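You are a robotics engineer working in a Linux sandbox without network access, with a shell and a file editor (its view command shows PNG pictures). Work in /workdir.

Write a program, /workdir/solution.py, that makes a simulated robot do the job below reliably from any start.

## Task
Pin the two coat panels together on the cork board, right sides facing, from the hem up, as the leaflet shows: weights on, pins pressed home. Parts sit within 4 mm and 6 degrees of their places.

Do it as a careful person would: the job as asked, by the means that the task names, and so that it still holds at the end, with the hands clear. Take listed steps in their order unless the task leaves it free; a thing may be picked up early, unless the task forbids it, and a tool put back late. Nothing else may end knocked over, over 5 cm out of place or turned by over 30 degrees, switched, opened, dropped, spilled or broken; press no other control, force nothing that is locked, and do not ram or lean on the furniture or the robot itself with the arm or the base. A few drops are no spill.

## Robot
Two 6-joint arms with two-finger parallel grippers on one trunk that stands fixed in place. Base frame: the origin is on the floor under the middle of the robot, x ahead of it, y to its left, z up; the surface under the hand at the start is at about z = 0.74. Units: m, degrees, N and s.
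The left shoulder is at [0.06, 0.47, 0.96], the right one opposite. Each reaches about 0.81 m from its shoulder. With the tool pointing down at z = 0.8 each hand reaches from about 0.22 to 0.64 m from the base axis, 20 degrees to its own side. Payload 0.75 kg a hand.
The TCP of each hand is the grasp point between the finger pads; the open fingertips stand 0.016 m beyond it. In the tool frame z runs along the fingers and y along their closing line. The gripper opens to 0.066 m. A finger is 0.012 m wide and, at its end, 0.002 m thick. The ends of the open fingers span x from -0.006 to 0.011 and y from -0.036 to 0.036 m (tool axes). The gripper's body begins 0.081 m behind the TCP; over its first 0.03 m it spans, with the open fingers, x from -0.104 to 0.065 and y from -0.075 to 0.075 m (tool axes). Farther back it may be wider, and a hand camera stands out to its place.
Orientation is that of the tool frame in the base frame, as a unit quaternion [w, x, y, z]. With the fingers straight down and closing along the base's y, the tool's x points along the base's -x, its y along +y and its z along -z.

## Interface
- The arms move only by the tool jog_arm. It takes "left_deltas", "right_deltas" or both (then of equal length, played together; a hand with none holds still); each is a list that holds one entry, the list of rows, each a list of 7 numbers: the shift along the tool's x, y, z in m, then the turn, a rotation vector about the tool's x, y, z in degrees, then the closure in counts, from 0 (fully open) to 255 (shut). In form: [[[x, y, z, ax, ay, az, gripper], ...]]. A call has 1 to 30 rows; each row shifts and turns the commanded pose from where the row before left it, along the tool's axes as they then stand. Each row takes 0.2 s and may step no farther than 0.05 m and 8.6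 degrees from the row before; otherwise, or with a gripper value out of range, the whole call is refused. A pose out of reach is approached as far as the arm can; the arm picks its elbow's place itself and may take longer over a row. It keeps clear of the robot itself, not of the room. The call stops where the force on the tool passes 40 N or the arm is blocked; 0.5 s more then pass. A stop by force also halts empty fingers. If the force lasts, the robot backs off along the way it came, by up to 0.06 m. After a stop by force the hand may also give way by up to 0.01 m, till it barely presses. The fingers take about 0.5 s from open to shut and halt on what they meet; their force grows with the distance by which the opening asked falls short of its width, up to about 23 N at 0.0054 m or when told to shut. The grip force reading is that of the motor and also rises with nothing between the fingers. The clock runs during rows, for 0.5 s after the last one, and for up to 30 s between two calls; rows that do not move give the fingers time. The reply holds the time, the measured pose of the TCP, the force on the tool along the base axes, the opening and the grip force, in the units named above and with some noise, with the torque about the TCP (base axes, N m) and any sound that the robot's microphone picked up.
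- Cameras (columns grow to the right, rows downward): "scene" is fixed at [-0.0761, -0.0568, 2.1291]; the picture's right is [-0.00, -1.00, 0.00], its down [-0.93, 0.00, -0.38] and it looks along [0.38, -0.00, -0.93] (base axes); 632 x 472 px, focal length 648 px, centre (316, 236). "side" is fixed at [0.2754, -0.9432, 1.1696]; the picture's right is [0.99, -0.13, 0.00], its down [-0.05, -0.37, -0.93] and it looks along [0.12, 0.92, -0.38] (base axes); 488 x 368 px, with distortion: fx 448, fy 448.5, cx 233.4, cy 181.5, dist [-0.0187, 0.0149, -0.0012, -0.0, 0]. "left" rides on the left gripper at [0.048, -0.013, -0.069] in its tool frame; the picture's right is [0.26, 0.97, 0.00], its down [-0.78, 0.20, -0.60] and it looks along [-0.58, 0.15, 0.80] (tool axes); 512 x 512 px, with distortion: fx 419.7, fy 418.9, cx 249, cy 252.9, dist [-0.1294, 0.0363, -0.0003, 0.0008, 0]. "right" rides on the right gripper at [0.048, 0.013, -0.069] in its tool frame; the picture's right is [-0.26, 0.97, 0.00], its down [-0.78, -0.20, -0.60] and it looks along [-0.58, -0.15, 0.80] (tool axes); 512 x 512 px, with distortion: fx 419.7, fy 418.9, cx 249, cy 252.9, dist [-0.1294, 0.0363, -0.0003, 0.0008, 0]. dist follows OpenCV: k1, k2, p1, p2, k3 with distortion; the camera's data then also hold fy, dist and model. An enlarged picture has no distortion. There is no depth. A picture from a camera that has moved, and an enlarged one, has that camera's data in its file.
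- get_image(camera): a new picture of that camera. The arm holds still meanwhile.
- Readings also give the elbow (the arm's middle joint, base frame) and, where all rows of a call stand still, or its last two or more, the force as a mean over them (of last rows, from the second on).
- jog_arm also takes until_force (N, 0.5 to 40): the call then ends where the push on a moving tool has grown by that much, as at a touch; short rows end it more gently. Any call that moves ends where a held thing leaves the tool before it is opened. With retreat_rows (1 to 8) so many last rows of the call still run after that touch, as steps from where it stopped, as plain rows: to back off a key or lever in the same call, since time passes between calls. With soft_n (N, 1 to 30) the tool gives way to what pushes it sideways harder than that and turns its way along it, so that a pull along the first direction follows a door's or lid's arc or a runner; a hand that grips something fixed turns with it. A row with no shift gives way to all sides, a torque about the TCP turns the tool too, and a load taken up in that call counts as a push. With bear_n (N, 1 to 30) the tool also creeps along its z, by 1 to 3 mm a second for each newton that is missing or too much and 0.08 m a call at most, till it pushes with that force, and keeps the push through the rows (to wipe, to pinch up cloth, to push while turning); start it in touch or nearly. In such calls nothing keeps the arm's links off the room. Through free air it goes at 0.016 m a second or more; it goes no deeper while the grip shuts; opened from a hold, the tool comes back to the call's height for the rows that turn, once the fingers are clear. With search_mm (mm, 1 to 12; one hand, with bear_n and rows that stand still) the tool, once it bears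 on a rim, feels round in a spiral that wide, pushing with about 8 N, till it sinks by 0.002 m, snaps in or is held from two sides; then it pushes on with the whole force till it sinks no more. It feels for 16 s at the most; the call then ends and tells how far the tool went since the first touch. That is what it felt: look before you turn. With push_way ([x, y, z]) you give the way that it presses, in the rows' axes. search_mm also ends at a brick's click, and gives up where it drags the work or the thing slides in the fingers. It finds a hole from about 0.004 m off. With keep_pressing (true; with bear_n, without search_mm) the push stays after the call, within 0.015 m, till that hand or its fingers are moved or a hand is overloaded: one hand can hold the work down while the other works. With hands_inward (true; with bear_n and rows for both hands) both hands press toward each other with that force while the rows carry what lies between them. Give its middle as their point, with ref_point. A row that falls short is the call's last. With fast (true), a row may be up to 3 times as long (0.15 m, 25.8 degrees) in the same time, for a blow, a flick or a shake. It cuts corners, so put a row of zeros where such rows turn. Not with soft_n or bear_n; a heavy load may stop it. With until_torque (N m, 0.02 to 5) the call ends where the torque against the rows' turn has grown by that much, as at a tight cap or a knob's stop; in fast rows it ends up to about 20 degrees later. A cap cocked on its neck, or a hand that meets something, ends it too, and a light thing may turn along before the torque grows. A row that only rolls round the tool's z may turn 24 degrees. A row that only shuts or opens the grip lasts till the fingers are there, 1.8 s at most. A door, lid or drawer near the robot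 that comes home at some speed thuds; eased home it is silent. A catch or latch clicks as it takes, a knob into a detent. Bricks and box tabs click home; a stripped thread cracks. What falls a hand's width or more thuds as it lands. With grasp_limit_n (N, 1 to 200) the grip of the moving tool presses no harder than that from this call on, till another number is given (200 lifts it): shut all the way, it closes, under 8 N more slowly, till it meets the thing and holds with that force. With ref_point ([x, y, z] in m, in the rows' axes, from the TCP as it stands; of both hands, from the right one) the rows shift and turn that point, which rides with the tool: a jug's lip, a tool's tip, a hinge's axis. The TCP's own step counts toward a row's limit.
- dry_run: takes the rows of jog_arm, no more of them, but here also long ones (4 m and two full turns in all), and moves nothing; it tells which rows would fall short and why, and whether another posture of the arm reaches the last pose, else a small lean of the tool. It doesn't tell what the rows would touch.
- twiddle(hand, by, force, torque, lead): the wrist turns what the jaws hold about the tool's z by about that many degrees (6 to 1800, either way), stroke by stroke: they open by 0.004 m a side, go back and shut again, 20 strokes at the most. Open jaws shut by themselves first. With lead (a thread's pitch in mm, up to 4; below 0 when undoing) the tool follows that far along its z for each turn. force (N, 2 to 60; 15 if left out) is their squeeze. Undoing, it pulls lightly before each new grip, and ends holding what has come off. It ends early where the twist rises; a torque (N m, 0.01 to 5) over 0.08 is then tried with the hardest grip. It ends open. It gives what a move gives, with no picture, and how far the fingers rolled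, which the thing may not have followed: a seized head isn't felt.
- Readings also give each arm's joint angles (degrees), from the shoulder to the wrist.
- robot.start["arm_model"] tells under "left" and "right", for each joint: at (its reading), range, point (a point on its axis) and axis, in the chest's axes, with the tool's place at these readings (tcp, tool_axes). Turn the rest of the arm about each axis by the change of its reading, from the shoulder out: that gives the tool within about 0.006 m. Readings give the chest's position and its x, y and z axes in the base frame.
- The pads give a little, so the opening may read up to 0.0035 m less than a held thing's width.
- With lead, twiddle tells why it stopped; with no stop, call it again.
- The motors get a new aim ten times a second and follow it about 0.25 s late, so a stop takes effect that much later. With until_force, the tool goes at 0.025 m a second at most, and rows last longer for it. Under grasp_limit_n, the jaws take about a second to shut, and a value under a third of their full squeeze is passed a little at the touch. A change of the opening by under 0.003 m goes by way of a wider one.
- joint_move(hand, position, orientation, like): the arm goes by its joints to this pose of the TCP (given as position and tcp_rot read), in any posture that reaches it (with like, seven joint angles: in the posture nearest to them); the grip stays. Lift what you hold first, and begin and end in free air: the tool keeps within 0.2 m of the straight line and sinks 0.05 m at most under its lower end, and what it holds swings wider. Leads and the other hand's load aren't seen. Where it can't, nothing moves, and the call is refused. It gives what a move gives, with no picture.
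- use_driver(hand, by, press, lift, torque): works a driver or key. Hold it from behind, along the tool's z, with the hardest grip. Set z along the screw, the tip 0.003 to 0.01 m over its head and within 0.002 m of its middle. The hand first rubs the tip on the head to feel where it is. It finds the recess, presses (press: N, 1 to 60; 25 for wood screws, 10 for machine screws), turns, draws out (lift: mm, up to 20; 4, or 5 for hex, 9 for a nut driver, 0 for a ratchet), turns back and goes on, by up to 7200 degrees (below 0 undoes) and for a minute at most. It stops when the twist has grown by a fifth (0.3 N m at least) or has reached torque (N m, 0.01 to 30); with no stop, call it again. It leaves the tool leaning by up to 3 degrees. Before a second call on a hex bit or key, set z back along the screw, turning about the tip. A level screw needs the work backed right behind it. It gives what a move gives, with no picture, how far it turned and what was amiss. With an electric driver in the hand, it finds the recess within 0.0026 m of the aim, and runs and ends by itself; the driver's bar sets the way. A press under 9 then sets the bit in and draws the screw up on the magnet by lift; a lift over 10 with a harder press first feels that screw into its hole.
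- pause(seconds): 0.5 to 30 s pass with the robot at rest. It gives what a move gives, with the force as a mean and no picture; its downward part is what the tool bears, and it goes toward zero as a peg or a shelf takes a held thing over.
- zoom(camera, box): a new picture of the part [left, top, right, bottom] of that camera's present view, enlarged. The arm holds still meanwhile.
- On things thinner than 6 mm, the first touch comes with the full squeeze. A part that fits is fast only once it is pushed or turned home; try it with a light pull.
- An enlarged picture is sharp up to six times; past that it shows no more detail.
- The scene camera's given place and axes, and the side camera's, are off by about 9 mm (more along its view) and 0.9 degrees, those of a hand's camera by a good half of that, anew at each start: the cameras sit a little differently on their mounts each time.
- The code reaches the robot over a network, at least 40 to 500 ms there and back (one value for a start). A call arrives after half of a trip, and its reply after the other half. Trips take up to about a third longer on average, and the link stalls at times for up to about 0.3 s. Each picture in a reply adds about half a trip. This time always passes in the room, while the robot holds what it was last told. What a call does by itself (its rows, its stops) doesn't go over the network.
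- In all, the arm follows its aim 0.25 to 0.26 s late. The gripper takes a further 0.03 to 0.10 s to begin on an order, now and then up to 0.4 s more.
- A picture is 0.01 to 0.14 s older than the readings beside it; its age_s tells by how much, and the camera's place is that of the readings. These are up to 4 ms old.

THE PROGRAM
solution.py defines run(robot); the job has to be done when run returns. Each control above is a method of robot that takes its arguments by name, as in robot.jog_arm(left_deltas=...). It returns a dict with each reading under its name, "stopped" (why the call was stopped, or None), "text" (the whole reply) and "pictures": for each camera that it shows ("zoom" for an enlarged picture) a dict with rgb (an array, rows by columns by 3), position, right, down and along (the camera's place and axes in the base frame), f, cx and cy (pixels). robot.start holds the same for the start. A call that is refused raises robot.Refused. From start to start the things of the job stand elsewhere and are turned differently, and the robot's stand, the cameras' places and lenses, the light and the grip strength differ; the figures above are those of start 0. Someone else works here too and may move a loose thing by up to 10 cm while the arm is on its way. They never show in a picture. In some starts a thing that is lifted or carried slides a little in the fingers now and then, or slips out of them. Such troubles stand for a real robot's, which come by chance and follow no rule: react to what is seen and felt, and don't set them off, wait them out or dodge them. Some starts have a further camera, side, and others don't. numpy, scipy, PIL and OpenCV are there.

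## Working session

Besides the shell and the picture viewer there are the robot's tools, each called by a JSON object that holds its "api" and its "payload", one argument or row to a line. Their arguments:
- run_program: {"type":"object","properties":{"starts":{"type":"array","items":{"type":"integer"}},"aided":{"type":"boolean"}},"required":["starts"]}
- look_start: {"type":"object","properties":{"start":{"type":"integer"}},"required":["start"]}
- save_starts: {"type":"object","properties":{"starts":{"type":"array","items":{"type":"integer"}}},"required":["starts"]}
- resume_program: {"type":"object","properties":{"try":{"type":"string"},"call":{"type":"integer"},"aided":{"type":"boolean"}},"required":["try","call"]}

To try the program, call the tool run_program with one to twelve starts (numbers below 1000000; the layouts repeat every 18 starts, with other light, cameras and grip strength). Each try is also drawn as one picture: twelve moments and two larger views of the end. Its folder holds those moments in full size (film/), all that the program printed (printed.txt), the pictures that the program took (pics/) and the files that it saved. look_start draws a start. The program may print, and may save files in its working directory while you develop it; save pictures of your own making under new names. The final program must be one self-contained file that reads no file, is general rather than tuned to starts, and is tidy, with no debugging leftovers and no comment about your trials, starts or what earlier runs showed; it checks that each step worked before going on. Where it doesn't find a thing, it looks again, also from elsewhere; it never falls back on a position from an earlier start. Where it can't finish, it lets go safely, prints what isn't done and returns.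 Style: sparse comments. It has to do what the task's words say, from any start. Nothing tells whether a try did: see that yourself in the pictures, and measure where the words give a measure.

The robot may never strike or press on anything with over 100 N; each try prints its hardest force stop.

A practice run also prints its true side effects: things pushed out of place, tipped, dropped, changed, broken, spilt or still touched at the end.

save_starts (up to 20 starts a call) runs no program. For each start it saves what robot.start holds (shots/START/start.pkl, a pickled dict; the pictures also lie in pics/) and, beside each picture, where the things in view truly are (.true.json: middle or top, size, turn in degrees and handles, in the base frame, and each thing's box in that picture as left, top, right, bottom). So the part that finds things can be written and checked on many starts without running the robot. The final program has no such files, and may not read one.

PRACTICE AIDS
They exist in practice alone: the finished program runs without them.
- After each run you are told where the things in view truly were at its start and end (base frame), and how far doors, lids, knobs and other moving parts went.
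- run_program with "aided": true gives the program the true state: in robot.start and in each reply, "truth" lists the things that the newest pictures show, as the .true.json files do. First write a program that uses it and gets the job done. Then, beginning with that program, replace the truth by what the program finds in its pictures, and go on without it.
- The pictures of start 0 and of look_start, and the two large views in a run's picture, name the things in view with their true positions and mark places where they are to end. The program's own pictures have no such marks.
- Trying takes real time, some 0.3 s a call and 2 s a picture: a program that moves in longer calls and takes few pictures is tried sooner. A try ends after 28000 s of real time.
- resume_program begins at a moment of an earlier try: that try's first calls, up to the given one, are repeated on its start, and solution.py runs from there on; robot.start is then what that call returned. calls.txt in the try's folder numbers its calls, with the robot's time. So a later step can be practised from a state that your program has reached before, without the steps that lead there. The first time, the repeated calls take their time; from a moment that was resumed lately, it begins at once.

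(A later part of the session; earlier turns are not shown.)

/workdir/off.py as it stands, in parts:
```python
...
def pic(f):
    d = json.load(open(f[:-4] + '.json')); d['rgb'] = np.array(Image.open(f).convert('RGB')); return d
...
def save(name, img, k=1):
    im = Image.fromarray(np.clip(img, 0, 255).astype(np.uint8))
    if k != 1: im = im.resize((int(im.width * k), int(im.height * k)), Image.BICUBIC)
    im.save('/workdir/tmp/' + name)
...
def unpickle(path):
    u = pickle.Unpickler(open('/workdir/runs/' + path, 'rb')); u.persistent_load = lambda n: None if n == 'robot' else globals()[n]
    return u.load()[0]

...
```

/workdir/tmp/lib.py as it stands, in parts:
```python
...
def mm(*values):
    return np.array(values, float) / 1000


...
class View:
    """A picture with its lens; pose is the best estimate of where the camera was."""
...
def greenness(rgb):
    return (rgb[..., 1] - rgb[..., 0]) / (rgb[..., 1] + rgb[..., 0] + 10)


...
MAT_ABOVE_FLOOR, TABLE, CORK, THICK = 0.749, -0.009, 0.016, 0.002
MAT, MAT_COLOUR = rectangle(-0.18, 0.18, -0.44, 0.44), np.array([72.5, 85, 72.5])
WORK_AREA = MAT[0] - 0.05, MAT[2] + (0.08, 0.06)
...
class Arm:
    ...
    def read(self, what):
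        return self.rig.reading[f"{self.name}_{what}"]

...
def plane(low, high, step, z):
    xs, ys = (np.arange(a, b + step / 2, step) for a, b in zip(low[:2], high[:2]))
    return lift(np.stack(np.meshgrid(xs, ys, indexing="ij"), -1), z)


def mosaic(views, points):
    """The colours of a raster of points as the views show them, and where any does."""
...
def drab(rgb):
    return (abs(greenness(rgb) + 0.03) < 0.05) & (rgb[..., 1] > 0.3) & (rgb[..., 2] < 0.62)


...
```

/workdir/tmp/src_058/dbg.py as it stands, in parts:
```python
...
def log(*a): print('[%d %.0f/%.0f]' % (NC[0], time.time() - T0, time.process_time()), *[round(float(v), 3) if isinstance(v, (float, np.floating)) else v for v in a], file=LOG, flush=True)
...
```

```bash
cd /workdir && cat src/h_things.py
```

```text
    def find_loose(self, views, area):
        room, points = self.room(), plane(*area, 0.001, 0.008)
        for kind in (Weight("brass"), Pin("red"), Pin("white")):
            taken = [apply(thing.pose, 0.7 * thing.surface) for thing in self.loose + self.placed]
            poses = kind.search(views, room, points, np.concatenate([apply(self.board, DOTS), *taken]))
            self.loose += [type(kind)(kind.colour, pose, views[0].pose[:3, 3]) for pose in poses]
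        log('loose', *['%s%s%s' % (t.colour[0], (t.pose[:3, 3] * 1000).round().astype(int), '^' * int(abs(t.pose[2, 2]) > .5)) for t in self.loose])  # DBG

    def further_looks(self):
        """Views with the areas that they show: wider from above, then with the hands' cameras."""
        self.only()
        yield self.overhead.look(plane(*WIDER_AREA, 0.005, 0), 4.0), WIDER_AREA
        for y, x in product((-0.33, -0.16, 0, -0.5, 0.16, 0.33), (-0.12, 0.1)):
            arm, target = self.arms[y <= 0], np.array([x, y, 0])
            for _, q in ranked((strain(q), q) for q in self.viewpoints(arm, [target]))[:1]:
                self.only(arm)
                arm.grip(FULL_OPENING)
                self.travel(arm, q)
                yield [arm.photo()], (target - 0.14, target + 0.14)

    def supply(self, kind):
        """The loose things of one kind, looked for anew if none is known."""
        looks = self.further_looks()
        while not (things := [thing for thing in self.loose if thing.name == kind.name]):
            look = next(looks, None)
            if look is None:
                raise Failure(f"no {kind.name} is in sight")
            self.find_loose(*look)
        return things

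    def roll(self, arm, room, pose, width, hold, rise=None, extra=lambda tool: 0):
        """(cost, pose) of the best way round to grip or leave a round thing that has a pose."""
        options = []
        turns = np.arange(0, 360, 15)
        if abs(pose[2, 2]) > 0.98:
            turns = heading(pose[:2, :2].T @ (pose - arm.stand)[:2, 3]) + np.r_[-24:25:4, 30:331:15]
        for turn in turns:
            turned = pose @ frame(rotation=rot(Z, turn))
            tool = turned @ hold
            if tool[2, 2] < -0.45:
                way = lead_in(tool) if rise is None else rise
                failed = sum(3 + 4 * (norm(twist_between(tool, other)[3:]) < 0.25)
                             for other in self.shunned if norm(apply(tool, TIP) - apply(other, TIP)) < 0.012)
                options.append((arm.access(tool, way)[0] + (tool[2, 1] / 0.3) ** 2 + failed + extra(tool), turned, way))
        best = np.inf, pose
        for cost, turned, way in ranked(options):
            if cost < best[0]:
                cost += crowding(room, turned @ hold, width, way)
                best = (cost, turned) if cost < best[0] else best
        return best

    def close_up(self, arm, thing, margin=0.01):
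        reach = norm(thing.profile).max() + margin
        return arm.photo(thing.pose[:3, 3] + reach * np.r_[np.eye(3), -np.eye(3)] @ arm.pose[:3, :3].T)

    def inspect(self, arm, thing):
        """Corrects the pose of a round thing at rest with a hand's camera."""
        view, room, spot = self.close_up(arm, thing), self.room(thing), thing.pose[:3, 3]
        case('inspect', [view], room, thing)  # DBG
        _, pose = max((thing.settle(view, room, spot, spot - thing.seen_from, widths)
                       for widths in (ROUGH, SHARP)), key=lambda found: found[0])
        log('inspect', thing.name, spot * 1000, 'now', (pose - thing.pose)[:3, 3] * 1000, angle(thing.pose[:3, 2], pose[:3, 2]))  # DBG
        drawn(view, thing, pose, 'take')  # DBG
        if not thing.shown(view, room, pose, 0.38, 0.15):
            self.shunned.append(shifted(arm.pose, -lead_in(arm.pose)))
            raise Failure(f"the {thing.name} is not where it was")
        thing.pose, thing.seen_from = pose, view.pose[:3, 3]

    def held(self, arm, thing, hold):
        """Checks how a round thing sits in the hand."""
        thing.pose = arm.pose @ inv(hold)
        view, room = self.close_up(arm, thing, 0.003), self.room(thing)
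        if arm.opening < 0.015:
            view.hidden = []
        thing.pose = arm.pose @ inv(hold)
        case('held', [view], room, thing)  # DBG
        pose = thing.refine([view], room, thing.pose, IN_HAND, (0, -14, 14))
        seen, ray = thing.shown(view, room, pose), unit((pose - view.pose)[:3, 3])
        pose = shifted(pose, ray * (ray @ (thing.pose - pose)[:3, 3]))
        log('held', show(inv(thing.pose) @ pose), arm.opening)  # DBG
        drawn(view, thing, pose, 'held')  # DBG
        if not arm.gripping:
            raise Failure(f"the {thing.name} slipped")
        if seen:
            # It is midway between the fingers, which shows where these are.
            arm.skew = np.clip(arm.skew + 0.7 * Y * (inv(arm.pose) @ pose)[1, 3], -0.002, 0.002)
            thing.pose = pose
        return inv(thing.pose) @ arm.pose

    def seize(self, arm, thing, width, hold):
        self.only(arm)
        room = self.room(thing)
        expected, pose = self.roll(arm, room, thing.pose, width + SLACK, hold)
        arm.grip(width + SLACK)
        self.approach(arm, pose @ hold, rise=lead_in(pose @ hold))
        self.inspect(arm, thing)
        cost, pose = self.roll(arm, room, thing.pose, width + SLACK, hold,
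                               extra=lambda tool: (norm(twist_between(arm.pose, tool)[3:]) / 0.2) ** 2)
        if cost >= expected + 10 or thing.hangs():
            raise Surprise(f"the {thing.name} cannot be gripped as planned")
        tool = pose @ hold
        if norm(twist_between(arm.pose, tool)[3:]) > 0.15:
            self.approach(arm, tool, rise=lead_in(tool))
        thing.pose = pose
        return self.close_on(arm, thing, width, tool)

    def close_on(self, arm, thing, width, tool):
        """Closes a hand on a round thing; returns how it is held."""
        arm.glide(shifted(tool, 0.35 * lead_in(tool)), step=0.008)
        armstate(arm, shifted(tool, 0.35 * lead_in(tool)))  # DBG
        for tolerance in mm(1.2, 2.2, 2.5, 3):
            arm.glide(tool, step=0.004)
            armstate(arm, tool)  # DBG
            if (miss := norm(apply(arm.pose, TIP) - apply(tool, TIP))) < tolerance:
                break
        if miss > 0.004 or abs(arm.grip(width - 0.008, 4) - width) > 0.004:
            self.shunned.append(tool)
            raise Failure(f"the {arm.name} hand missed the {thing.name}")
        armstate(arm, tool)  # DBG
        slip = (apply(inv(tool) @ arm.pose, TIP) - TIP) * (1, 0, 1)
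        hold, arm.berth = inv(thing.pose) @ tool @ frame(slip), arm.pose
        arm.load = apply(inv(hold), np.r_[thing.surface, [thing.profile[0, 1] * Z]])
        return hold

    def tug(self, arm, tool, heights, seconds=0):
        """Pulls a pin lightly upward from a pose; tells whether it came along."""
        for height in heights:
            goal = shifted(tool, height * Z)
            arm.glide(goal, step=0.003, free=False)
            if seconds:
                self.rig.call("pause", seconds=seconds)
            log('   tug', height * 1000, (apply(arm.pose, TIP) - apply(tool, TIP)) * 1000, angle(arm.pose[:3, 2], -Z), arm.read('force'), arm.opening * 1000)  # DBG
            if not arm.gripping:
                raise Failure("the pin slipped")
            if norm(apply(arm.pose, TIP) - apply(goal, TIP)) > 0.004:
                return False
        return True

    def stand_up(self, arm, pin):
        """Swings a pin that hangs in the block round its needle, till it stands in the top."""
        def tool():
            yaw, depth = heading(-pin.pose[:3, 2]), min(0.006, pin.pose[2, 3] - 0.003)
            rotation = lean(yaw, 15) if abs(wrap(yaw)) < 110 else lean(yaw + 180, -15)
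            return reaching(apply(pin.pose, 0.001 * Z), rotation, depth)

        sighting = pin.seen_from, pin.pose[:3, 3]
        arm.grip(pin.width + SLACK)
        self.approach(arm, tool(), rise=lead_in(tool()))
        self.inspect(arm, pin)
        pin.pose = frame(crossing(pin.seen_from, pin.pose[:3, 3], *sighting), pin.pose[:3, :3])
        log('   crossing', show(pin.pose), pin.hangs())  # DBG
        if not pin.hangs():
            raise Surprise(f"the {pin.name} does not hang in the block")
        head = inv(self.close_on(arm, pin, pin.width, tool()))[:3, 3]
        arm.berth, spoke = None, 0.0125 * pin.pose[:3, 2]
        pivot, axis = pin.pose[:3, 3] - spoke, unit(np.cross(spoke, Z))
        arm.glide(*(placing(head, pivot + rot(axis, turn) @ spoke, rot(axis, turn / 2) @ tool()[:3, :3])
                    for turn in np.arange(angle(spoke, Z), 1, -10)[::-1]), step=0.002, free=False)
        if not arm.gripping:
            raise Failure(f"the {pin.name} slipped")
        pin.pose = frame(apply(arm.pose, head))
        log('   stood', (pin.pose[:3, 3] - pivot) * 1000, arm.read('force'), arm.opening * 1000)  # DBG
        arm.rest()
        self.let_go(arm, 2 * SLACK)
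        truth(self, True)  # DBG

    def levers(self, arm, pin, yaws):
        """Ways to lever a stuck pin out over the rim of its foot: (cost, arc of tool poses)."""
        room, foot = self.room(pin), apply(pin.pose, pin.foot)
        for yaw, side, tilt in product(yaws, (-1, 1), (0, 10, 20, 30)):
            way, tool = side * rot(Z, yaw) @ Y, reaching(foot, lean(yaw, tilt), 0)
            pivot = lift(foot, BLOCK_TOP) + (0.007 - 0.6 * (foot[2] - BLOCK_TOP)) * way
            arc = [placing(pivot, pivot, rot(np.cross(Z, way), turn)) @ tool for turn in LEVER]
            lack = max(0.003 - room.gap(apply(arc[-3], hand_points(pin.width)[1])), 0)
            cost = way[1] * (foot[1] - BLOCK[:, 1].mean()) / 0.015 + (tilt / 25) ** 2 + (lack / 0.005) ** 2
            yield cost + max(arm.access(pose, 0.01 * Z)[0] for pose in arc), arc

    def pry(self, arm, pin):
        """Grips a stuck pin deeply, rolls the hand slowly over till it comes out, and lays it aside."""
        self.only(arm)
        if hung := pin.hangs():
            self.stand_up(arm, pin)
        for yaws in ([0], [-90, 90]):
            arc, = cheapest(self.levers(arm, pin, yaws), f"free the {pin.name}")
            self.approach(arm, arc[0], rise=lead_in(arc[0]))
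            if not hung:
                self.inspect(arm, pin)
                arc, = cheapest(self.levers(arm, pin, yaws), f"free the {pin.name}")
            hold = self.close_on(arm, pin, pin.width, arc[0])
            log('lever', show(arc[0]), arc[-1][:3, 2])  # DBG
            arm.berth = None
            self.tug(arm, arc[1], mm(6), 4)
            if arm.opening > pin.width + 0.0007:
                # The needle does not give this way, and so the head wedges the fingers apart.
                arm.glide(arc[0], step=0.003, free=False)
            else:
                self.tug(arm, arc[2], mm(6), 4)
                if any(self.tug(arm, pose, mm(8, 16), 6) for pose in arc[3:] + arc[-1:]):
                    return self.lay_aside(arm, pin, hold)
                self.let_go(arm, 0.012)
                break
            self.let_go(arm)
        raise Failure(f"the {pin.name} does not come out of the block")

    def free_pins(self):
        """Draws out any pin that hangs in the block, before it sinks deeper."""
        for _ in range(6):
            for pin in [thing for thing in self.loose if isinstance(thing, Pin) and thing.hangs()][:1]:
                try:
                    self.pry(self.right, pin)
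                except Surprise:
                    continue
                except Failure as failure:
                    print(f"Setback: {failure}.")
                self.recover()

    def free_spots(self):
        room = self.room()
        return [spot for spot in STAGES
                if room.floor(np.concatenate([circle(spot, radius) for radius in mm(6, 13, 20)])).max() < 0.001]

    def asides(self, arm, thing, hold):
        """Ways to let go of a held thing at a free place: (cost, its pose)."""
        room = self.room(thing)
        for (k, spot), (tilt, height) in product(enumerate(self.free_spots()), thing.slants):
            place = frame(lift(spot, height), rot(Z, arm.bearing(lift(spot))) @ rot(Y, -tilt))
            cost, place = self.roll(arm, room, place, thing.width + SLACK, hold, RISE)
            yield cost + k + abs(tilt - thing.slants[0][0]) / 20, place

    def lay_aside(self, arm, thing, hold):
        arm.berth = cheapest(self.asides(arm, thing, hold), f"put the {thing.name} down")[0] @ hold
        self.put_back(arm)

    def take(self, arm, thing, width, hold):
        hold = self.seize(arm, thing, width, hold)
        in_block = isinstance(thing, Pin) and thing.pose[2, 2] > 0.2 and outside(BLOCK, thing.pose[:3, 3])[0] < 0.01
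        if in_block and not any(self.tug(arm, arm.berth, mm(5.5, 12)) for _ in range(2)):
            self.shunned.append(arm.berth)
            self.let_go(arm)
            self.pry(arm, thing)
            raise Failure(f"the {thing.name} was stuck in the block")
        arm.glide(shifted(arm.berth, RISE), step=0.008)
        return self.held(arm, thing, hold)

    def put_back(self, arm):
        self.approach(arm, arm.berth)
        arm.glide(shifted(arm.berth, 0.001 * Z), step=0.005, free=False)
        self.let_go(arm)

    def let_go(self, arm, slack=SLACK):
        arm.release(slack)
        arm.glide(shifted(arm.pose, lead_in(arm.pose)), step=0.006)

    def put(self, arm, thing, width, hold, place):
        room = self.room(thing)
        place, = cheapest([self.roll(arm, room, place, width + SLACK, hold, RISE)], f"put the {thing.name} down")
        self.approach(arm, place @ hold, thing)
        arm.glide(shifted(place @ hold, 0.012 * Z))
        hold = self.held(arm, thing, hold)
        arm.glide(shifted(place @ hold, 0.003 * Z), step=0.004)
        armstate(arm, place @ hold)  # DBG
        arm.glide(place @ hold, step=0.002, free=False)
        armstate(arm, place @ hold)  # DBG
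        thing.pose = place
        self.let_go(arm)

    def seating(self, arm, room, seat, width, hold):
        """(cost, pose) of the best way round to bring a held thing to its seat, or else nearly there."""
        best = np.inf, seat
        for short in mm(0, 2.5, 4):
            if best[0] > short / 0.001:
                cost, pose = self.roll(arm, room, shifted(seat, short * Z), width + 0.002, hold, 0.025 * Z,
                                       lambda tool: (heading(tool[:3, 2] + 0.01 * X) / 80) ** 6 + short / 0.001)
                best = (cost, shifted(pose, -short * Z)) if cost < best[0] else best
        return best

    def pickups(self, things, holds, count):
        """The best ways to get one of the things into one of the holds: (cost, arm, thing, width, hold)."""
        options, rooms = [], [self.room(thing) for thing in things]
        for (cost, arm, width, hold), (thing, room) in product(ranked(holds), zip(things, rooms)):
            if len(options) < count or cost < options[-1][0]:
                cost += self.roll(arm, room, thing.pose, width + SLACK, hold)[0]
                options = ranked(options + [(cost, arm, thing, width, hold)])[:count]
        return options

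    def restage(self, things, holds):
        """Moves one of the things to a free place, where it can be taken in one of the holds."""
        firsts = self.pickups(things, [(cost, arm, width, hold) for arm in self.arms
                                       for cost, width, hold in things[0].grasps(False)], 5)
        holds = ranked({hold[1]: hold for hold in holds[::-1]}.values())
        room, options = self.room(), []
        for spot in self.free_spots():
            poses = [frame(lift(spot, height), rot(Z, yaw) @ rot(X, tilt))
                     for tilt, height in things[0].reposes for yaw in range(0, 360, 20 if tilt else 360)]
            seconds = self.pickups([type(things[0])("", pose) for pose in poses], holds, 8)
            options += [(cost + then + self.roll(arm, room, staged.pose, width + SLACK, hold, RISE)[0],
                         arm, thing, width, hold, staged.pose)
                        for cost, arm, thing, width, hold in firsts for then, _, staged, _, _ in seconds]
            if any(option[0] < firsts[0][0] + holds[0][0] + 4 for option in options):
                break
        arm, thing, width, hold, place = cheapest(options, f"get hold of a {things[0].name}")
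        log('restage', arm.name, thing.name, show(thing.pose), 'to', show(place), 'hold', show(hold))  # DBG
        self.put(arm, thing, width, self.take(arm, thing, width, hold), place)

    def obtain(self, things, holds):
        """Takes one of the things in one of the holds, by way of a free place if need be: (arm, thing, hold)."""
        for _ in range(5):
            with suppress(Surprise):
                for thing in things:
                    if thing.hangs():
                        self.pry(self.right, thing)
                        raise Failure(f"the {thing.name} hung in the block")
                direct = self.pickups(things, holds, 1)
                if holds and (not direct or direct[0][0] > holds[0][0] + 7):
                    self.restage(things, holds)
                    direct = self.pickups(things, holds, 1)
                arm, thing, width, hold = cheapest(direct, f"set a {things[0].name}")
                log('fetch', arm.name, thing.name, direct[0][0], 'tilt', angle(hold[:3, 2], -Z), 'h', apply(hold, TIP)[2] * 1000)  # DBG
                return arm, thing, self.take(arm, thing, width, hold)
        raise Failure(f"it is not clear how the {things[0].name} lies")

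    def fetch(self, kind, seat):
        """Takes a loose thing in a hold that suits its seat."""
        things = self.supply(kind)
        things = self.on_board(things) or things
        room = self.room(*things)
        return self.obtain(things, ranked((cost + self.seating(arm, room, seat, width, hold)[0], arm, width, hold)
                                          for arm in self.arms for cost, width, hold in kind.grasps(True)))

    def right_weight(self, weight):
        """Sets a fallen weight down on its rim, from where it tips back onto its foot."""
        holds = ranked((cost + min((then for then, _ in self.asides(arm, weight, hold)), default=np.inf), arm, width, hold)
                       for arm in self.arms for cost, width, hold in weight.grasps(False) if abs(hold[2, 2]) < 0.3)
        self.lay_aside(*self.obtain([weight], holds))
        self.recover()

    def standing(self, kind, seat, within):
        """A loose thing of this kind that stands upright at a seat, if there is one."""
        return next((thing for thing in self.loose if thing.name == kind.name and abs(thing.pose[2, 2]) > 0.98
                     and norm((thing.pose - seat)[:2, 3]) < within), None)

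    def set_weight(self, ring, tolerance):
        kind, seat = Weight("brass"), self.board @ frame(ring + THICK * Z - Weight.foot)
        if not self.standing(kind, seat, tolerance):
            for weight in [thing for thing in self.supply(kind) if thing.pose[2, 2] < 0.5][:1]:
                self.right_weight(weight)
            arm, weight, hold = self.fetch(kind, seat)
            self.put(arm, weight, weight.width, hold, seat)
            self.inspect(arm, weight)
        if not (weight := self.standing(kind, seat, tolerance)):
            raise Failure("the weight is not on its ring")
        log('WEIGHT', (weight.pose - seat)[:3, 3] * 1000, angle(weight.pose[:3, 2], Z))  # DBG
        self.loose.remove(weight)
        self.placed.append(weight)
```

```bash
cd /workdir && cat S L R K; for s in 77 80; do echo == $s; awk '/STEP 4/{f=1} /STEP 6/{f=0} f' runs/058_start$s/log.txt 2>/dev/null | grep -v "cheapest\|NOTE\|board" | cut -c1-170; done; ls runs/058_start77 | head -30
```

```text
#!/bin/bash
# S runprefix : short summary of each try
for d in /workdir/runs/$1*; do echo "== $(basename $d)"; grep -A12 Traceback $d/printed.txt | tail -6
grep -E "${2:-FAILURE|STOPPED|END}" $d/log.txt | tr -s ' ' | sed -E 's/\[ /[/g; s/ \]/]/g' | cut -c1-170
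grep STEP $d/log.txt | sed -E 's/^\[([0-9]+) ([0-9]+)\/[0-9]+\] STEP ([0-9]+).*/\3:\1@\2/' | xargs
grep TRUTH $d/log.txt | tail -1 | tr -s ' ' | sed -E 's/\[ /[/g; s/ \]/]/g'; done
#!/bin/bash
# L [regex to show] [run dir glob] : latest log
d=$(ls -d /workdir/runs/${2:-}* | tail -1); tail -8 $d/printed.txt
if [ -n "$1" ]; then grep -E "$1" $d/log.txt; else grep -vE "\] +(fix|cheapest|shown|seen|board|dump|[lr] miss|NOTE|hole|press [035].0) " $d/log.txt; fi | tr -s ' ' | sed -E 's/^\[([0-9]+) [0-9\/]+\]/\1/; s/\[ /[/g; s/ \]/]/g' | cut -c1-330
#!/bin/bash
# R run from to [exclude regex]
awk -F'[][ ]' -v a=$2 -v b=$3 '$2>=a && $2<=b' /workdir/runs/$1/log.txt | grep -vE "\] +(${4:-fix|cheapest|seen|board|dump})" | tr -s ' ' | sed -E 's/^\[([0-9]+) [0-9\/]+\]/\1/; s/\[ /[/g; s/ \]/]/g' | cut -c1-${W:-170}
#!/bin/bash
# K run from to [cols] [scale] [regex]: montage of the debug pictures in a range of calls
cd /workdir/runs/$1; f=$(ls k*.png | grep -E "${6:-.}" | awk -v a=$2 -v b=$3 '{n=substr($0,2)+0} n>=a && n<=b' | sort -V); python3 /workdir/mont.py /workdir/tmp/m.png ${4:-5} ${5:-0.5} $f
== 77
[96 524/61] STEP 4 lay the wide panel True clock 222.8
[96 524/61] dump step4
[96 528/64] turn right [ -1.3 -22.6 -10.2] [ -30.4   -1.3 -172.6] [-70.6 -30.3   9.6] [-169.    -9.8  -54.9] [-153.4   -2.   211.2] [-89.4  11.8 -11.8]
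[100 537/64] glance 0.956 [ 1.8 -0.4 -0.6] [-0.2 -0.1  0.5]
[101 539/64]    r miss [0.4 0.6 0.5] 0.3 F [4 4 0] o 47.9
[104 549/64] glance 0.969 [-0.1  1.2 -0.6] [-0.1  0.2  0. ]
[105 552/64] REFUSED joint_move it found no way there; nothing moved
[109 564/64] glance 0.832 [0.4 0.2 0.5] [ 0.4  0.  -0.1]
[111 569/64] glance 0.892 [-0.4 -0.3  0.3] [ 0.1 -0.5  0. ]
[112 572/64]    l miss [-0.4 -0.1 -0.2] 0.2 F [ 0  0 -1] o 60.8
[117 590/65] glance 0.806 [ 1.3 -1.3 -0. ] [ 0.  -0.5 -0.7]
[117 592/65] REFUSED joint_move it found no way there; nothing moved
[120 605/65] glance 0.563 [-2.6 -0.6 -3.2] [-0.2  4.3 -0.6]
[121 611/65]    l miss [1.1 0.3 2.3] 0.4 F [ 3 -5  0] o 43.3
[122 620/65]    l miss [0.6 0.9 2.4] 0.3 F [ 1 -1  0] o 43.3
[123 626/65]    l miss [ 0.6 -0.1  1.9] 0.2 F [-1  5  0] o 43.3
[123 626/65]    let go at [-1.4 -1.1  2.2] [ 0.1 -0.2 -0. ]
[130 641/66] narrow panel 0.903 [-7.1  0.4  3.1] [-0.   1.2  1.3]
[130 642/66] wide panel 0.967 [0.2 0.3 0. ] [-0. -0.  0.]
[130 652/69] carry right 0.042 [-41.3 -26.9  13.2] [ -8.8 159.8   1.5]
[134 663/70] glance 0.921 [-0.4 -0.1 -0.3] [-0.2 -0.1  0.1]
[135 667/70]    r miss [ 0.1 -0.9  0.8] 0.0 F [-2 -4 -1] o 52.4
[138 685/70] glance 0.871 [ 0.3 -0.9  0.2] [-1.6 -0.1 -0.4]
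[141 691/70] glance 0.851 [ 0.  -0.   0.2] [ 0.4  0.  -0.1]
[142 696/70]    r miss [0.5 1.1 3.1] 0.3 F [-6 -6  0] o 41.8
[143 704/70]    r miss [ 0.1  1.4 -0.1] 0.3 F [2 2 0] o 41.8
[144 710/70]    r miss [-0.6  0.1 -0.7] 0.4 F [ 0  0 -1] o 41.8
[144 710/70]    let go at [-2.8 -0.7 -0.7] [0.1 0.  0.4]
[150 727/70] narrow panel 0.913 [-1.7 -0.3 -0. ] [0.  0.  0.3]
[150 728/70] wide panel 0.991 [ 1.2  1.4 -0. ] [ 0.   0.  -0.1]
[150 731/71] push left [-1.83 35.16 18.11] [-6.52 29.23 18.11] 25.0
[153 741/71]    l miss [ 1.6 -1.3  3.6] 0.3 F [-7  7  0] o 0.0
[154 748/71]    l miss [ 2.9 -0.7  0.9] 0.4 F [ 4 -3  0] o 0.0
[155 757/71]    l miss [ 2.  -0.6  0.9] 0.4 F [-3  4  1] o 0.0
[156 766/71]    l miss [ 2.2 -0.8  0.9] 0.6 F [ 3 -2  4] o 0.0
[157 775/71]    l miss [ 1.8 -0.6  1. ] 0.5 F [1 1 2] o 0.0
[161 786/71] narrow panel 0.91 [-2.  -0.2 -0. ] [-0.   0.   0.3]
[161 786/71] wide panel 0.981 [ 0.1  0.4 -0. ] [0.  0.  0.1]
[161 831/90] shift right 0.04 [-24.1 -25.   17.3] [ -8.1 147.8   2.3]
[165 855/90] glance 0.972 [-1.2 -0.3  2.2] [-0.6  1.   0.1]
[166 858/90]    r miss [-1.6 -0.2 -0.5] 0.3 F [-3 -3  0] o 50.2
[168 872/90]    r miss [0.7 1.6 2.8] 0.5 F [3 3 0] o 39.5
[169 878/90]    r miss [0.7 1.1 2.2] 0.5 F [-1 -2  0] o 39.5
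[170 892/90]    r miss [0.3 0.8 2.5] 0.3 F [5 7 0] o 39.5
[170 892/90]    let go at [-1.8 -0.2  2.6] [ 0.1 -0.3  0.1]
[176 911/91] narrow panel 0.937 [-0.6 -0.2 -0. ] [0.  0.  0.1]
[176 911/91] wide panel 0.99 [ 0.1  0.4 -0. ] [0.  0.  0.1]
[176 911/91] STEP 5 lay the narrow panel True clock 415.2
[176 911/91] dump step5
[176 912/92] fetch left brass weight 0.158 tilt 0.0 h -8.0
[179 921/94] inspect brass weight [-88.94 327.14  14.  ] now [ 7.11  1.15 -0.  ] 0.0
[179 921/94]    shown brass weight 0.717 0.976 255 [-81.8 328.3  14. ] [ 0. -0.  0.] [-0. -0.  1.]
[180 924/94]    l miss [ 1.9 -0.3  1.1] 0.4 F [ 4 -1 -1] o 39.1
[181 926/94]    l miss [-0.4  0.2 -0.5] 0.3 F [-1  1 -1] o 39.1
[182 932/94]    l miss [-0.4  0.3 -0.3] 0.5 F [1 0 0] o 30.8
[184 939/95]    starts [80.08 79.04 66.16 15.21 65.69 46.2 ]
[184 939/95]    shown brass weight 0.734 1.0 238 [-82.6 329.3  52.5] [  0.2   0.4 -20. ] [ 0.01 -0.    1.  ]
[184 939/95] held [0.3 0.5 0.3] [ 0.  -0.3  0. ] 0.031
[187 946/96]    starts [77.11 78.53 65.81 22.6  63.73 17.66]
[187 946/96]    shown brass weight 0.729 1.0 229 [-114.2   23.8   43.9] [  0.3   0.2 -51.6] [ 0.   -0.01  1.  ]
[187 946/96] held [-0.1 -0.  -0. ] [0.  0.1 0. ] 0.031
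[188 949/96]    l miss [-0.3  2.1  1.3] 0.5 F [ 4 -5 -3] o 30.8
[189 951/96]    l miss [-0.1  0.4  0.4] 0.1 F [ 3 -3 -1] o 30.8
[192 970/100] inspect brass weight [-114.67   25.29   32.  ] now [-0.41  0.66 -0.  ] 0.0
[192 970/100]    shown brass weight 0.76 0.952 250 [-115.1   26.    32. ] [-0. -0.  0.] [-0.  0.  1.]
[192 970/100] WEIGHT [-0.41  0.66 -0.  ] 0.0
== 80
[77 404/56] STEP 4 lay the wide panel True clock 172.4
[77 404/56] dump step4
[77 413/59] turn right [ -1.3 -22.6 -10.2] [ -30.4   -1.3 -172.6] [-44.1 -27.2  13.8] [ -8.1 147.8   2.3] [-108.4   -6.2  211. ] [-90.  -0.  -0.]
[81 423/59] glance 0.989 [-0.  -0.  -0.6] [-0.3 -0.2  0.1]
[82 425/60]    r miss [ 1.  -0.5  0.3] 0.2 F [-2 -2  0] o 48.1
[85 432/60] glance 0.972 [ 0.1 -1.2 -0. ] [-0.2 -0.  -0.3]
[86 435/60] REFUSED joint_move it found no way there; nothing moved
[90 449/60] glance 0.831 [-0.2  0.1  0.4] [ 0.9  0.1 -0. ]
[92 454/60] glance 0.817 [-0.6 -0.4 -1.2] [-1.2  0.5  0.2]
[93 458/60]    l miss [ 0.2 -0.1  0.4] 0.3 F [0 0 0] o 58.0
[98 474/61] glance 0.839 [ 0.6 -1.1  0.1] [ 0.4 -0.1 -0.1]
[98 475/61] REFUSED joint_move it found no way there; nothing moved
[101 488/61] glance 0.914 [1. 0. 0.] [ 0.9 -0.   0.1]
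[102 496/61]    l miss [0.4 0.6 0.3] 0.6 F [ 1 -2  1] o 42.1
[103 508/61]    l miss [ 2.3 -1.7  2.5] 0.3 F [ 3 -5  1] o 42.1
[104 516/61]    l miss [-0.8 -0.9  1.4] 0.4 F [ 2 -5  0] o 42.1
[104 516/61]    let go at [-2.8 -1.9  1.5] [-0.2 -0.3 -0.1]
[110 532/61] narrow panel 0.853 [-3.3 -1.6  3. ] [ 0.   1.2 -0.2]
[110 532/61] wide panel 1.0 [ 0.4  0.1 -0. ] [-0.   0.   0.1]
[110 538/66] carry right 0.042 [-41.3 -26.9  13.2] [ -8.8 159.8   1.5]
[114 549/67] glance 0.816 [-0.8 -0.6  1.8] [-2.6 -0.4  0.2]
[115 552/67]    r miss [-1.4  0.2  0.7] 0.2 F [ 5  6 -1] o 52.4
[118 561/67] glance 0.854 [ 0.1  0.4 -2.1] [-2.9 -0.  -0.8]
[121 566/67] glance 0.814 [-0.   0.1 -0.3] [-0.5 -0.   0. ]
[122 571/67]    r miss [-1.1  0.3  2.5] 0.2 F [-5 -5  0] o 42.1
[123 576/67]    r miss [-0.5  0.8  1.1] 0.2 F [-2 -3 -1] o 42.1
[123 576/67]    let go at [-2.5 -0.2  1.3] [ 0.2 -0.2 -0. ]
[128 588/67] narrow panel 0.967 [-1.5  1.2 -0. ] [-0.   0.  -0.2]
[128 588/67] wide panel 1.0 [ 0.7  0.4 -0. ] [-0.   0.   0.2]
[128 590/68] push right [-28.59   4.65  20.11] [-26.22  -1.73  20.11] 25.0
[131 600/69]    r miss [ 2.  -0.3  0.8] 0.3 F [1 2 1] o 0.0
[132 604/69]    r miss [0.4 2.9 0.6] 0.5 F [2 5 1] o 0.0
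[133 612/69]    r miss [0.5 2.9 0.5] 0.7 F [5 8 2] o 0.0
[134 622/69]    r miss [ 0.1 -0.4  0.8] 0.6 F [-2 -3  0] o 0.0
[137 630/69] narrow panel 0.963 [-1.4  0.1 -0. ] [-0.   0.   0.2]
[137 630/69] wide panel 1.0 [ 0.7  0.1 -0. ] [-0.   0.   0.1]
[137 632/69] push left [17.02  2.29 21.21] [19.37 -2.95 21.21] 40.0
[140 640/70]    l miss [ 0.7 -0.9  1.3] 0.5 F [-2  3  0] o 0.0
[141 647/70]    l miss [2.  1.1 1. ] 0.4 F [-1  3  2] o 0.0
[144 656/70] narrow panel 0.926 [-1.2  0.3 -0. ] [0.  0.  0.3]
[144 656/70] wide panel 1.0 [ 0.7  0.7 -0. ] [-0.  0.  0.]
[144 657/70] push left [35.41  2.77 21.21] [37.61 -2.79 21.21] 40.0
[146 665/70]    l miss [ 2.2 -0.7  1. ] 0.5 F [-2  3  1] o 0.0
[147 675/70]    l miss [3.4 0.7 1. ] 0.5 F [0 1 1] o 0.0
[150 684/71] narrow panel 0.956 [-1.2  0.2 -0. ] [0.  0.  0.2]
[150 684/71] wide panel 0.989 [ 0.8  0.8 -0. ] [-0.   0.   0.1]
[150 685/72] push left [17.23  2.34 21.21] [19.58 -2.88 21.21] 40.0
[152 695/72]    l miss [ 0.6 -1.   1.1] 0.4 F [-4  3  2] o 0.0
[153 707/72]    l miss [2.  0.9 1.5] 0.2 F [-2  3  1] o 0.0
[156 717/72] narrow panel 0.956 [-1.   0.2 -0. ] [-0.   0.   0.2]
[156 717/72] wide panel 1.0 [ 0.7  0.4 -0. ] [-0.  0.  0.]
[156 717/72] STEP 5 lay the narrow panel True clock 339.4
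[156 717/72] dump step5
[156 720/73] fetch left brass weight 0.128 tilt 0.0 h -8.0
[159 733/77] inspect brass weight [ 23.09 375.12  14.  ] now [-0.14  0.69  0.  ] 0.0
[159 733/77]    shown brass weight 0.73 1.0 246 [ 22.9 375.8  14. ] [-0.  0. -0.] [0. 0. 1.]
[160 737/77]    l miss [0.1 0.8 0.1] 0.2 F [-4  1 -1] o 39.1
[161 739/78]    l miss [-1.5  0.3 -0.7] 0.1 F [-2  1  0] o 39.1
[162 740/78]    l miss [-0.7 -0.2 -1. ] 0.2 F [-1  1  0] o 39.1
[163 745/78]    l miss [-0.7 -0.3 -0.8] 0.2 F [-4  2  0] o 30.6
[165 750/78]    starts [79.32 79.47 66.15 45.05 64.81 48.69]
[165 751/78]    shown brass weight 0.752 1.0 224 [ 22.4 375.3  51.7] [-0.1  0.9 -7.1] [0.02 0.   1.  ]
[165 751/78] held [ 0.  -0.7 -0.2] [-0.2  0.4 -0. ] 0.031
[168 759/79]    starts [79.51 79.28 16.5  31.4  67.59 19.66]
[168 760/79]    shown brass weight 0.742 1.0 223 [-114.4   25.3   44.9] [  0.1   0.1 -50.6] [-0. -0.  1.]
[168 760/79] held [0. 0. 0.] [ 0.1 -0.1  0. ] 0.031
[169 763/79]    l miss [-0.5  0.7  2. ] 0.1 F [-1  3 -2] o 30.6
[170 768/79]    l miss [ 0.2  0.  -0.2] 0.2 F [ 0  0 -2] o 30.6
[173 788/82] inspect brass weight [-114.73   25.21   32.  ] now [ 1.   -0.34 -0.  ] 0.0
[173 788/83]    shown brass weight 0.774 1.0 249 [-113.7   24.9   32. ] [-0. -0.  0.] [-0.  0.  1.]
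[173 788/83] WEIGHT [ 1.   -0.34 -0.  ] 0.0
c059_glance.pkl
c063_glance.pkl
c068_glance.pkl
c100_glance.pkl
c104_glance.pkl
c109_glance.pkl
c111_glance.pkl
c117_glance.pkl
c120_glance.pkl
c134_glance.pkl
c138_glance.pkl
c141_glance.pkl
c165_glance.pkl
c179_inspect.pkl
c184_held.pkl
c187_held.pkl
c192_inspect.pkl
c196_inspect.pkl
c201_held.pkl
c204_held.pkl
c209_inspect.pkl
c216_inspect.pkl
c224_held.pkl
c233_sight.pkl
c247_check.pkl
c253_check.pkl
c267_check.pkl
c286_check.pkl
c303_check.pkl
c323_check.pkl
```

```bash
cd /workdir && cat > tmp/lays.py <<'EOF'
import sys,glob,re
for d in sorted(sum((glob.glob('/workdir/runs/%s*'%p) for p in sys.argv[1:]),[])):
    try: L=open(d+'/log.txt').read().split('\n')
    except: continue
    out=[];on=False
    for l in L:
        if 'STEP 3' in l: on=True
        if 'STEP 5' in l: break
        if not on: continue
        t=re.sub(r'\s+',' ',l.split('] ',1)[-1]).replace('[ ','[').replace(' ]',']')
        if t.startswith(('turn ','carry ','shift ','push ')): out.append(t.split()[0].upper()+t.split()[1][0])
        elif t.strip().startswith('let go'): out.append('lg'+t.split('at ')[1].split(']')[0]+']')
        elif t.startswith('narrow panel') and 'S4' in out: out.append('N'+'['+t.split('[')[1].strip()+t.split()[-1][:-1])
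        elif t.startswith('wide panel') and 'S4' not in out: out.append('W'+'['+t.split('[')[1].strip()+t.split()[-1][:-1])
        elif t.startswith('STEP 4'): out.append('S4')
        elif t.startswith('FAILURE'): out.append('F:'+t[8:40])
    s=' '.join(out)
    print(d.split('/')[-1], int(d.split('start')[-1].split('_')[0])%18, s.split('S4')[-1][:330] if '-n' in sys.argv else s[:600])
EOF
python3 tmp/lays.py 057 058 -n
```

```text
057_start79 7 
057_start82 10 
057_start88 16 
058_start100 10  TURNr lg[-2.6 -2.6 1.5] N[-4.1 6.1 3.]0.4 CARRYr lg[-0.5 -1.2 2.4] N[0.8 0.3 0.]0.
058_start73 1  TURNr lg[-2.1 -1.1 1.1] N[-4.3 -0. 3.1]0.2 CARRYl lg[-0.1 -0.4 1.9] N[0.4 0.6 0.]0.2 PUSHl N[0.4 -0.1 0.]-0.1
058_start76 4  TURNr lg[-0.1 -1.5 1.] N[0. 15.6 0.]0.1 PUSHr N[1.1 -0.3 0.]-0. PUSHr N[-0.3 -0.1 -0.]-0.
058_start77 5  TURNr lg[-1.4 -1.1 2.2] N[-7.1 0.4 3.1]1.3 CARRYr lg[-2.8 -0.7 -0.7] N[-1.7 -0.3 -0.]0.3 PUSHl N[-2. -0.2 -0.]0.3 SHIFTr lg[-1.8 -0.2 2.6] N[-0.6 -0.2 -0.]0.1
058_start80 8  TURNr lg[-2.8 -1.9 1.5] N[-3.3 -1.6 3.]-0.2 CARRYr lg[-2.5 -0.2 1.3] N[-1.5 1.2 -0.]-0.2 PUSHr N[-1.4 0.1 -0.]0.2 PUSHl N[-1.2 0.3 -0.]0.3 PUSHl N[-1.2 0.2 -0.]0.2 PUSHl N[-1. 0.2 -0.]0.2
058_start81 9  TURNr lg[-0.7 -0.2 1.8] N[-0.4 0.6 -0.]0.1 PUSHl N[-0.4 0.6 -0.]0.1 PUSHl N[-0.4 0.6 -0.]0.
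058_start84 12  TURNr lg[-1.9 -1.1 1.1] N[-3.4 23. 3.]-0. CARRYr lg[-0.9 -0.4 0.9] N[-0.4 0. 0.]0.1
058_start85 13  TURNr lg[-1.2 -0.6 1.] N[-0.4 -0.1 0.]0.
058_start86 14  TURNr lg[-0.3 0.7 1.6] N[-0.5 -1.8 0.]0.6 PUSHl N[-0.3 1.6 0.]0.2 PUSHl N[-0.4 -0.4 0.]0.1
058_start87 15  TURNr F:there is no way to lay the narro N[-64.7 80.3 0.5]2.9 N[10.2 0.5 -0.]-0. N[-178.2 -266.5 -27.]-92.9 F:the narrow panel is not in sight N[10.1 2.9 0.]-0. N[-178.5 -257.2 -27.]-93.1 F:the narrow panel is not in sight N[10.2 0.5 -0.]-0. N[-177.2 -257.8 -27.]-92.3 F:the narrow panel is not in sight N[10. 3. -0.]-0. N[-177.9
058_start89 17  TURNr lg[-0.7 -0.5 1.4] N[-0.2 -0.1 0.]0.1
058_start93 3  TURNr lg[0.3 -1. 1.5] N[-0.3 -0.4 0.]0.1
```

```bash
cd /workdir && W=150 ./R 058_start87 75 140 "fix|seen|board|dump|NOTE" | head -50; ls runs/058_start87/pics | sed -n '60,90p' | xargs; cat off.py; cat tmp/ed.py
```

```text
79 wide panel 0.985 [-0.2 42.6 0.] [-0. -0. 0.]
79 push left [-21.41 80.54 18.11] [-27. 32.48 18.11] 25.0
80 cheapest get there with the left hand 0.112
82 l miss [1. -1.9 1.5] 0.5 F [-5 6 1] o 0.0
83 l miss [3.1 0. 2.4] 0.4 F [-4 11 1] o 0.0
84 l miss [2.6 -2.4 2.4] 0.9 F [-2 5 2] o 0.0
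90 wide panel 0.981 [-0.3 0.5 0.] [-0. -0. -0.]
90 STEP 4 lay the wide panel True clock 196.2
90 cheapest turn the narrow panel over 8.131
90 turn right [3.5 -22.2 -8.3] [-0. -0. -175.1] [-90.6 -32.4 9.6] [-169.1 -9.2 -55.] [-53.6 100.2 211.] [-89.4 11.8 -11.8]
91 cheapest get there with the right hand 0.068
94 glance 0.919 [-0.3 -0.5 -0.7] [-0.3 -0.2 0.]
95 r miss [0.5 -0.2 0.] 0.2 F [0 0 -1] o 48.0
98 glance 0.963 [0.4 -0.4 -0.4] [-0.5 0.2 -0.1]
99 cheapest get there with the right hand 0.225
100 REFUSED joint_move it found no way there; nothing moved
103 cheapest get there with the left hand 0.599
105 glance 0.844 [-0.1 0. 0.4] [1. 0.1 0.]
107 glance 0.943 [-0.7 -0.3 0.6] [-0.8 -1.3 0.]
108 l miss [-0. -1.2 -0.2] 0.2 F [2 -2 -2] o 62.2
113 glance 0.884 [1.4 -0.4 -1.5] [-1.9 -0. -0.4]
113 RAISED there is no way to lay the narrow panel down
113 FAILURE there is no way to lay the narrow panel down 
114 TRUTH side [3 1 14] 0/0 front [-51 100 237] -33/89 b[-82 370 13]/0 b[100 341 13]/0 p[-124 -256 3]/90 p[-85 -358 16]/0 p[-60 -313 16]/0 p[-18 -388 
115 cheapest get there with the left hand 0.944
116 REFUSED joint_move it found no way there; nothing moved
135 narrow panel 0.191 [-64.7 80.3 0.5] [166.6 -31.3 2.9]
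135 narrow panel 0.358 [10.2 0.5 -0.] [-15.5 179.3 -0.]
135 narrow panel 0.216 [-178.2 -266.5 -27.] [0. 0. -92.9]
135 RAISED the narrow panel is not in sight
135 FAILURE the narrow panel is not in sight 
136 TRUTH side [3 1 14] 0/0 front [8 17 16] 0/0 b[-82 370 13]/0 b[100 341 13]/0 p[-124 -256 3]/90 p[-85 -358 16]/0 p[-60 -313 16]/0 p[-18 -388 3]/90 p
053_right.png 056_right.json 056_right.png 058_right.json 058_right.png 060_right.json 060_right.png 063_right.json 063_right.png 068_zoom.json 068_zoom.png 071_left.json 071_left.png 076_left.json 076_left.png 080_left.json 080_left.png 094_zoom.json 094_zoom.png 095_zoom.json 095_zoom.png 096_zoom.json 096_zoom.png 109_zoom.json 109_zoom.png 110_zoom.json 110_zoom.png 115_right.json 115_right.png 119_right.json 119_right.png
"""offline helpers"""
import glob, json, os, pickle, sys
import numpy as np
from PIL import Image
src = ''.join(open(f).read() for f in sorted(glob.glob('/workdir/src/[a-z]_*.py')))
open('/workdir/tmp/lib.py', 'w').write(src)
exec(compile(src, '/workdir/tmp/lib.py', 'exec'))
np.set_printoptions(precision=2, suppress=True, linewidth=220)
def log(*a): print(*[round(float(v), 3) if isinstance(v, (float, np.floating)) else v for v in a])
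def show(T): return '%s %s' % ((T[:3, 3] * 1000).round(1), np.degrees(turn_of(T)).round(1))
def keep(*a, **k): pass
def pic(f):
    d = json.load(open(f[:-4] + '.json')); d['rgb'] = np.array(Image.open(f).convert('RGB')); return d
class Replay:
    def __init__(s, run):
        s.files = [f for f in sorted(glob.glob(run + '/pics/*.png')) if '/000_' not in f]
        s.robot = s; s.start = {'pictures': {'scene': pic(run + '/pics/000_scene.png')}}
    def picture(s, cam, box=None): return View(pic(s.files.pop(0)))
def save(name, img, k=1):
    im = Image.fromarray(np.clip(img, 0, 255).astype(np.uint8))
    if k != 1: im = im.resize((int(im.width * k), int(im.height * k)), Image.BICUBIC)
    im.save('/workdir/tmp/' + name)
def dots(view, pts, k=1, img=None, col=(0, 255, 255), r=1):
    img = cv2.resize(view.rgb, None, fx=k, fy=k, interpolation=cv2.INTER_CUBIC) if img is None else img
    for p in view.project(pts):
        cv2.circle(img, tuple(np.round(((p + .5) * k - .5)).astype(int).tolist()), r, col, -1)
    return img
def tile(ims, cols):
    h = max(i.shape[0] for i in ims); w = max(i.shape[1] for i in ims)
    M = np.zeros((h * ((len(ims) + cols - 1) // cols), w * cols, 3), np.float32)
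    for k, i in enumerate(ims): M[k // cols * h:k // cols * h + i.shape[0], k % cols * w:k % cols * w + i.shape[1]] = i
    return M
def unpickle(path):
    u = pickle.Unpickler(open('/workdir/runs/' + path, 'rb')); u.persistent_load = lambda n: None if n == 'robot' else globals()[n]
    return u.load()[0]

def case(*a): pass
Arm.skew = np.zeros(3)
def uncase(path):
    packed, r, kind, colour, pose = pickle.load(open(path, 'rb')); views = []
    for d in packed:
        v = View(dict(rgb=d['rgb'], f=1, cx=0, cy=0, right=X, down=Y, along=Z, position=X)); d.pop('rgb'); v.__dict__.update(d); views.append(v)
    room = Room.__new__(Room); room.__dict__.update(r)
    return views, room, globals()[kind](colour, pose)

class FakeRobot:
    Refused = KeyError
    def __init__(s, run):
        s.files = [f for f in sorted(glob.glob('/workdir/runs/' + run + '/pics/*.png')) if '/000_' not in f]
        s.start = {'pictures': {'scene': pic('/workdir/runs/' + run + '/pics/000_scene.png')}}
    def get_image(s, camera): return dict(text='', pictures={camera: pic(s.files.pop(0))})
    def zoom(s, camera, box): return dict(text='', pictures={'zoom': pic(s.files.pop(0))})
def first_views(run):
    o = Overhead(Rig(FakeRobot(run))); return o.find_mat()[1]
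def sub(f, a, b):
    s = open('/workdir/src/'+f).read(); assert s.count(a) == 1, (f, a, s.count(a)); open('/workdir/src/'+f,'w').write(s.replace(a, b))
def cut(f, a, b, new):
    """replaces from a up to (not including) b"""
    s = open('/workdir/src/'+f).read(); i = s.index(a); j = s.index(b, i + 1) if b else len(s)
    open('/workdir/src/'+f,'w').write(s[:i] + new + s[j:])
```

```bash
cd /workdir && ls runs/058_start87/pics/*.png | xargs -n1 basename | sed -n '44,80p' | xargs; cat > tmp/t87.py <<'EOF'
exec(open('/workdir/off.py').read())
job = unpickle('058_start87/step4.pkl')
fs = [f for f in sorted(glob.glob('/workdir/runs/058_start87/pics/*_zoom.png')) if int(os.path.basename(f)[:3])>140][:12]
print([os.path.basename(f) for f in fs])
g = MAT_COLOUR / np.median(job.rig.mat_colours['scene'][:9],0)
views=[View(pic(f),g) for f in fs]
for v in views: v.pose=job.overhead.lens.pose
rgb=mosaic(views, plane(*WORK_AREA,0.001,CORK))[0]
save('m.png', rgb[::-1,::-1])
EOF
python3 tmp/t87.py
```

```text
115_right.png 119_right.png 129_right.png 131_left.png 138_left.png 139_scene.png 154_zoom.png 155_zoom.png 156_zoom.png 157_zoom.png 158_zoom.png 159_zoom.png 160_zoom.png 161_zoom.png 162_zoom.png 163_zoom.png 164_scene.png 166_zoom.png 167_zoom.png 168_zoom.png 169_zoom.png 170_zoom.png 171_zoom.png 172_zoom.png 173_zoom.png 174_zoom.png 175_zoom.png 176_scene.png 179_zoom.png 180_zoom.png 181_zoom.png 182_zoom.png 183_zoom.png 184_zoom.png 185_zoom.png 186_zoom.png 187_zoom.png
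['154_zoom.png', '155_zoom.png', '156_zoom.png', '157_zoom.png', '158_zoom.png', '159_zoom.png', '160_zoom.png', '161_zoom.png', '162_zoom.png', '163_zoom.png', '166_zoom.png', '167_zoom.png']
```

View /workdir/tmp/m.png

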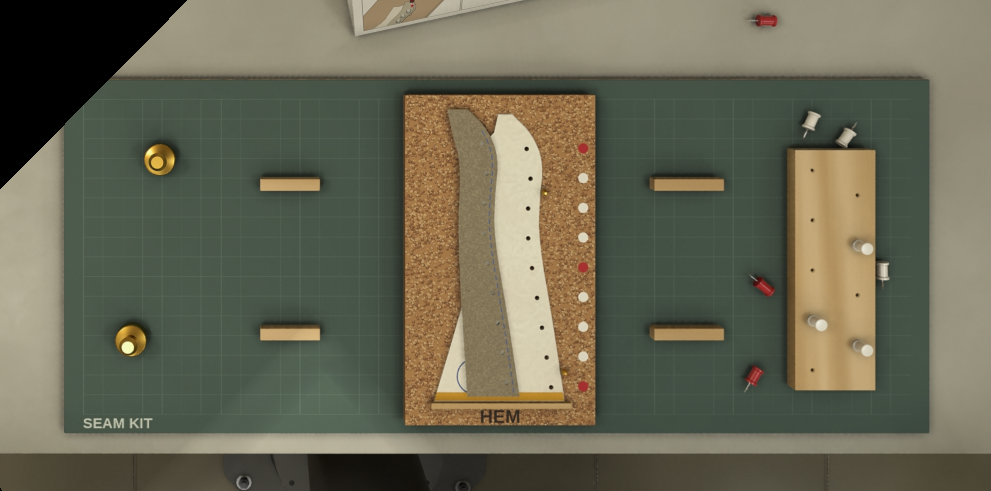

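```bash
cd /workdir && cat >> tmp/t87.py <<'EOF'
views=views[:10]
coarse = plane(*WORK_AREA, 0.003, CORK)
rgb = mosaic(views, coarse)[0]
white = np.percentile(rgb[(abs(coarse[..., :2]) < MAT[2]).all(-1)], 98.5, axis=0)
c=rgb/white
for p in mm((0,25),(-100,10),(100,30),(-190,-200),(230,-200),(0,80),(0,300),(0,-20),(0,-335)):
    i,j=((p-WORK_AREA[0])/0.003).round().astype(int); print(p*1000,c[i,j],greenness(c[i,j]), greenness(rgb[i,j]))
save('m.png', np.dstack([drab(c)*255]*3)[::-1,::-1],3)
EOF
python3 tmp/t87.py
```

```text
['154_zoom.png', '155_zoom.png', '156_zoom.png', '157_zoom.png', '158_zoom.png', '159_zoom.png', '160_zoom.png', '161_zoom.png', '162_zoom.png', '163_zoom.png', '166_zoom.png', '167_zoom.png']
[ 0. 25.] [0.59 0.55 0.48] -0.0035618432 -0.052804884
[-100.   10.] [0.61 0.57 0.5 ] -0.0035169562 -0.051621314
[100.  30.] [0.61 0.57 0.5 ] -0.0034768393 -0.051003832
[-190. -200.] [0.63 0.64 0.64] 0.0006592477 -0.013939792
[ 230. -200.] [0.71 0.72 0.72] 0.00053732033 -0.015499008
[ 0. 80.] [0.69 0.53 0.39] -0.013921663 -0.14224927
[  0. 300.] [0.36 0.45 0.44] 0.0077224807 0.07845841
[  0. -20.] [1.01 1.01 1.01] 0.00052776013 -0.016779762
[   0. -335.] [0.82 0.7  0.54] -0.0102894 -0.095149755
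```

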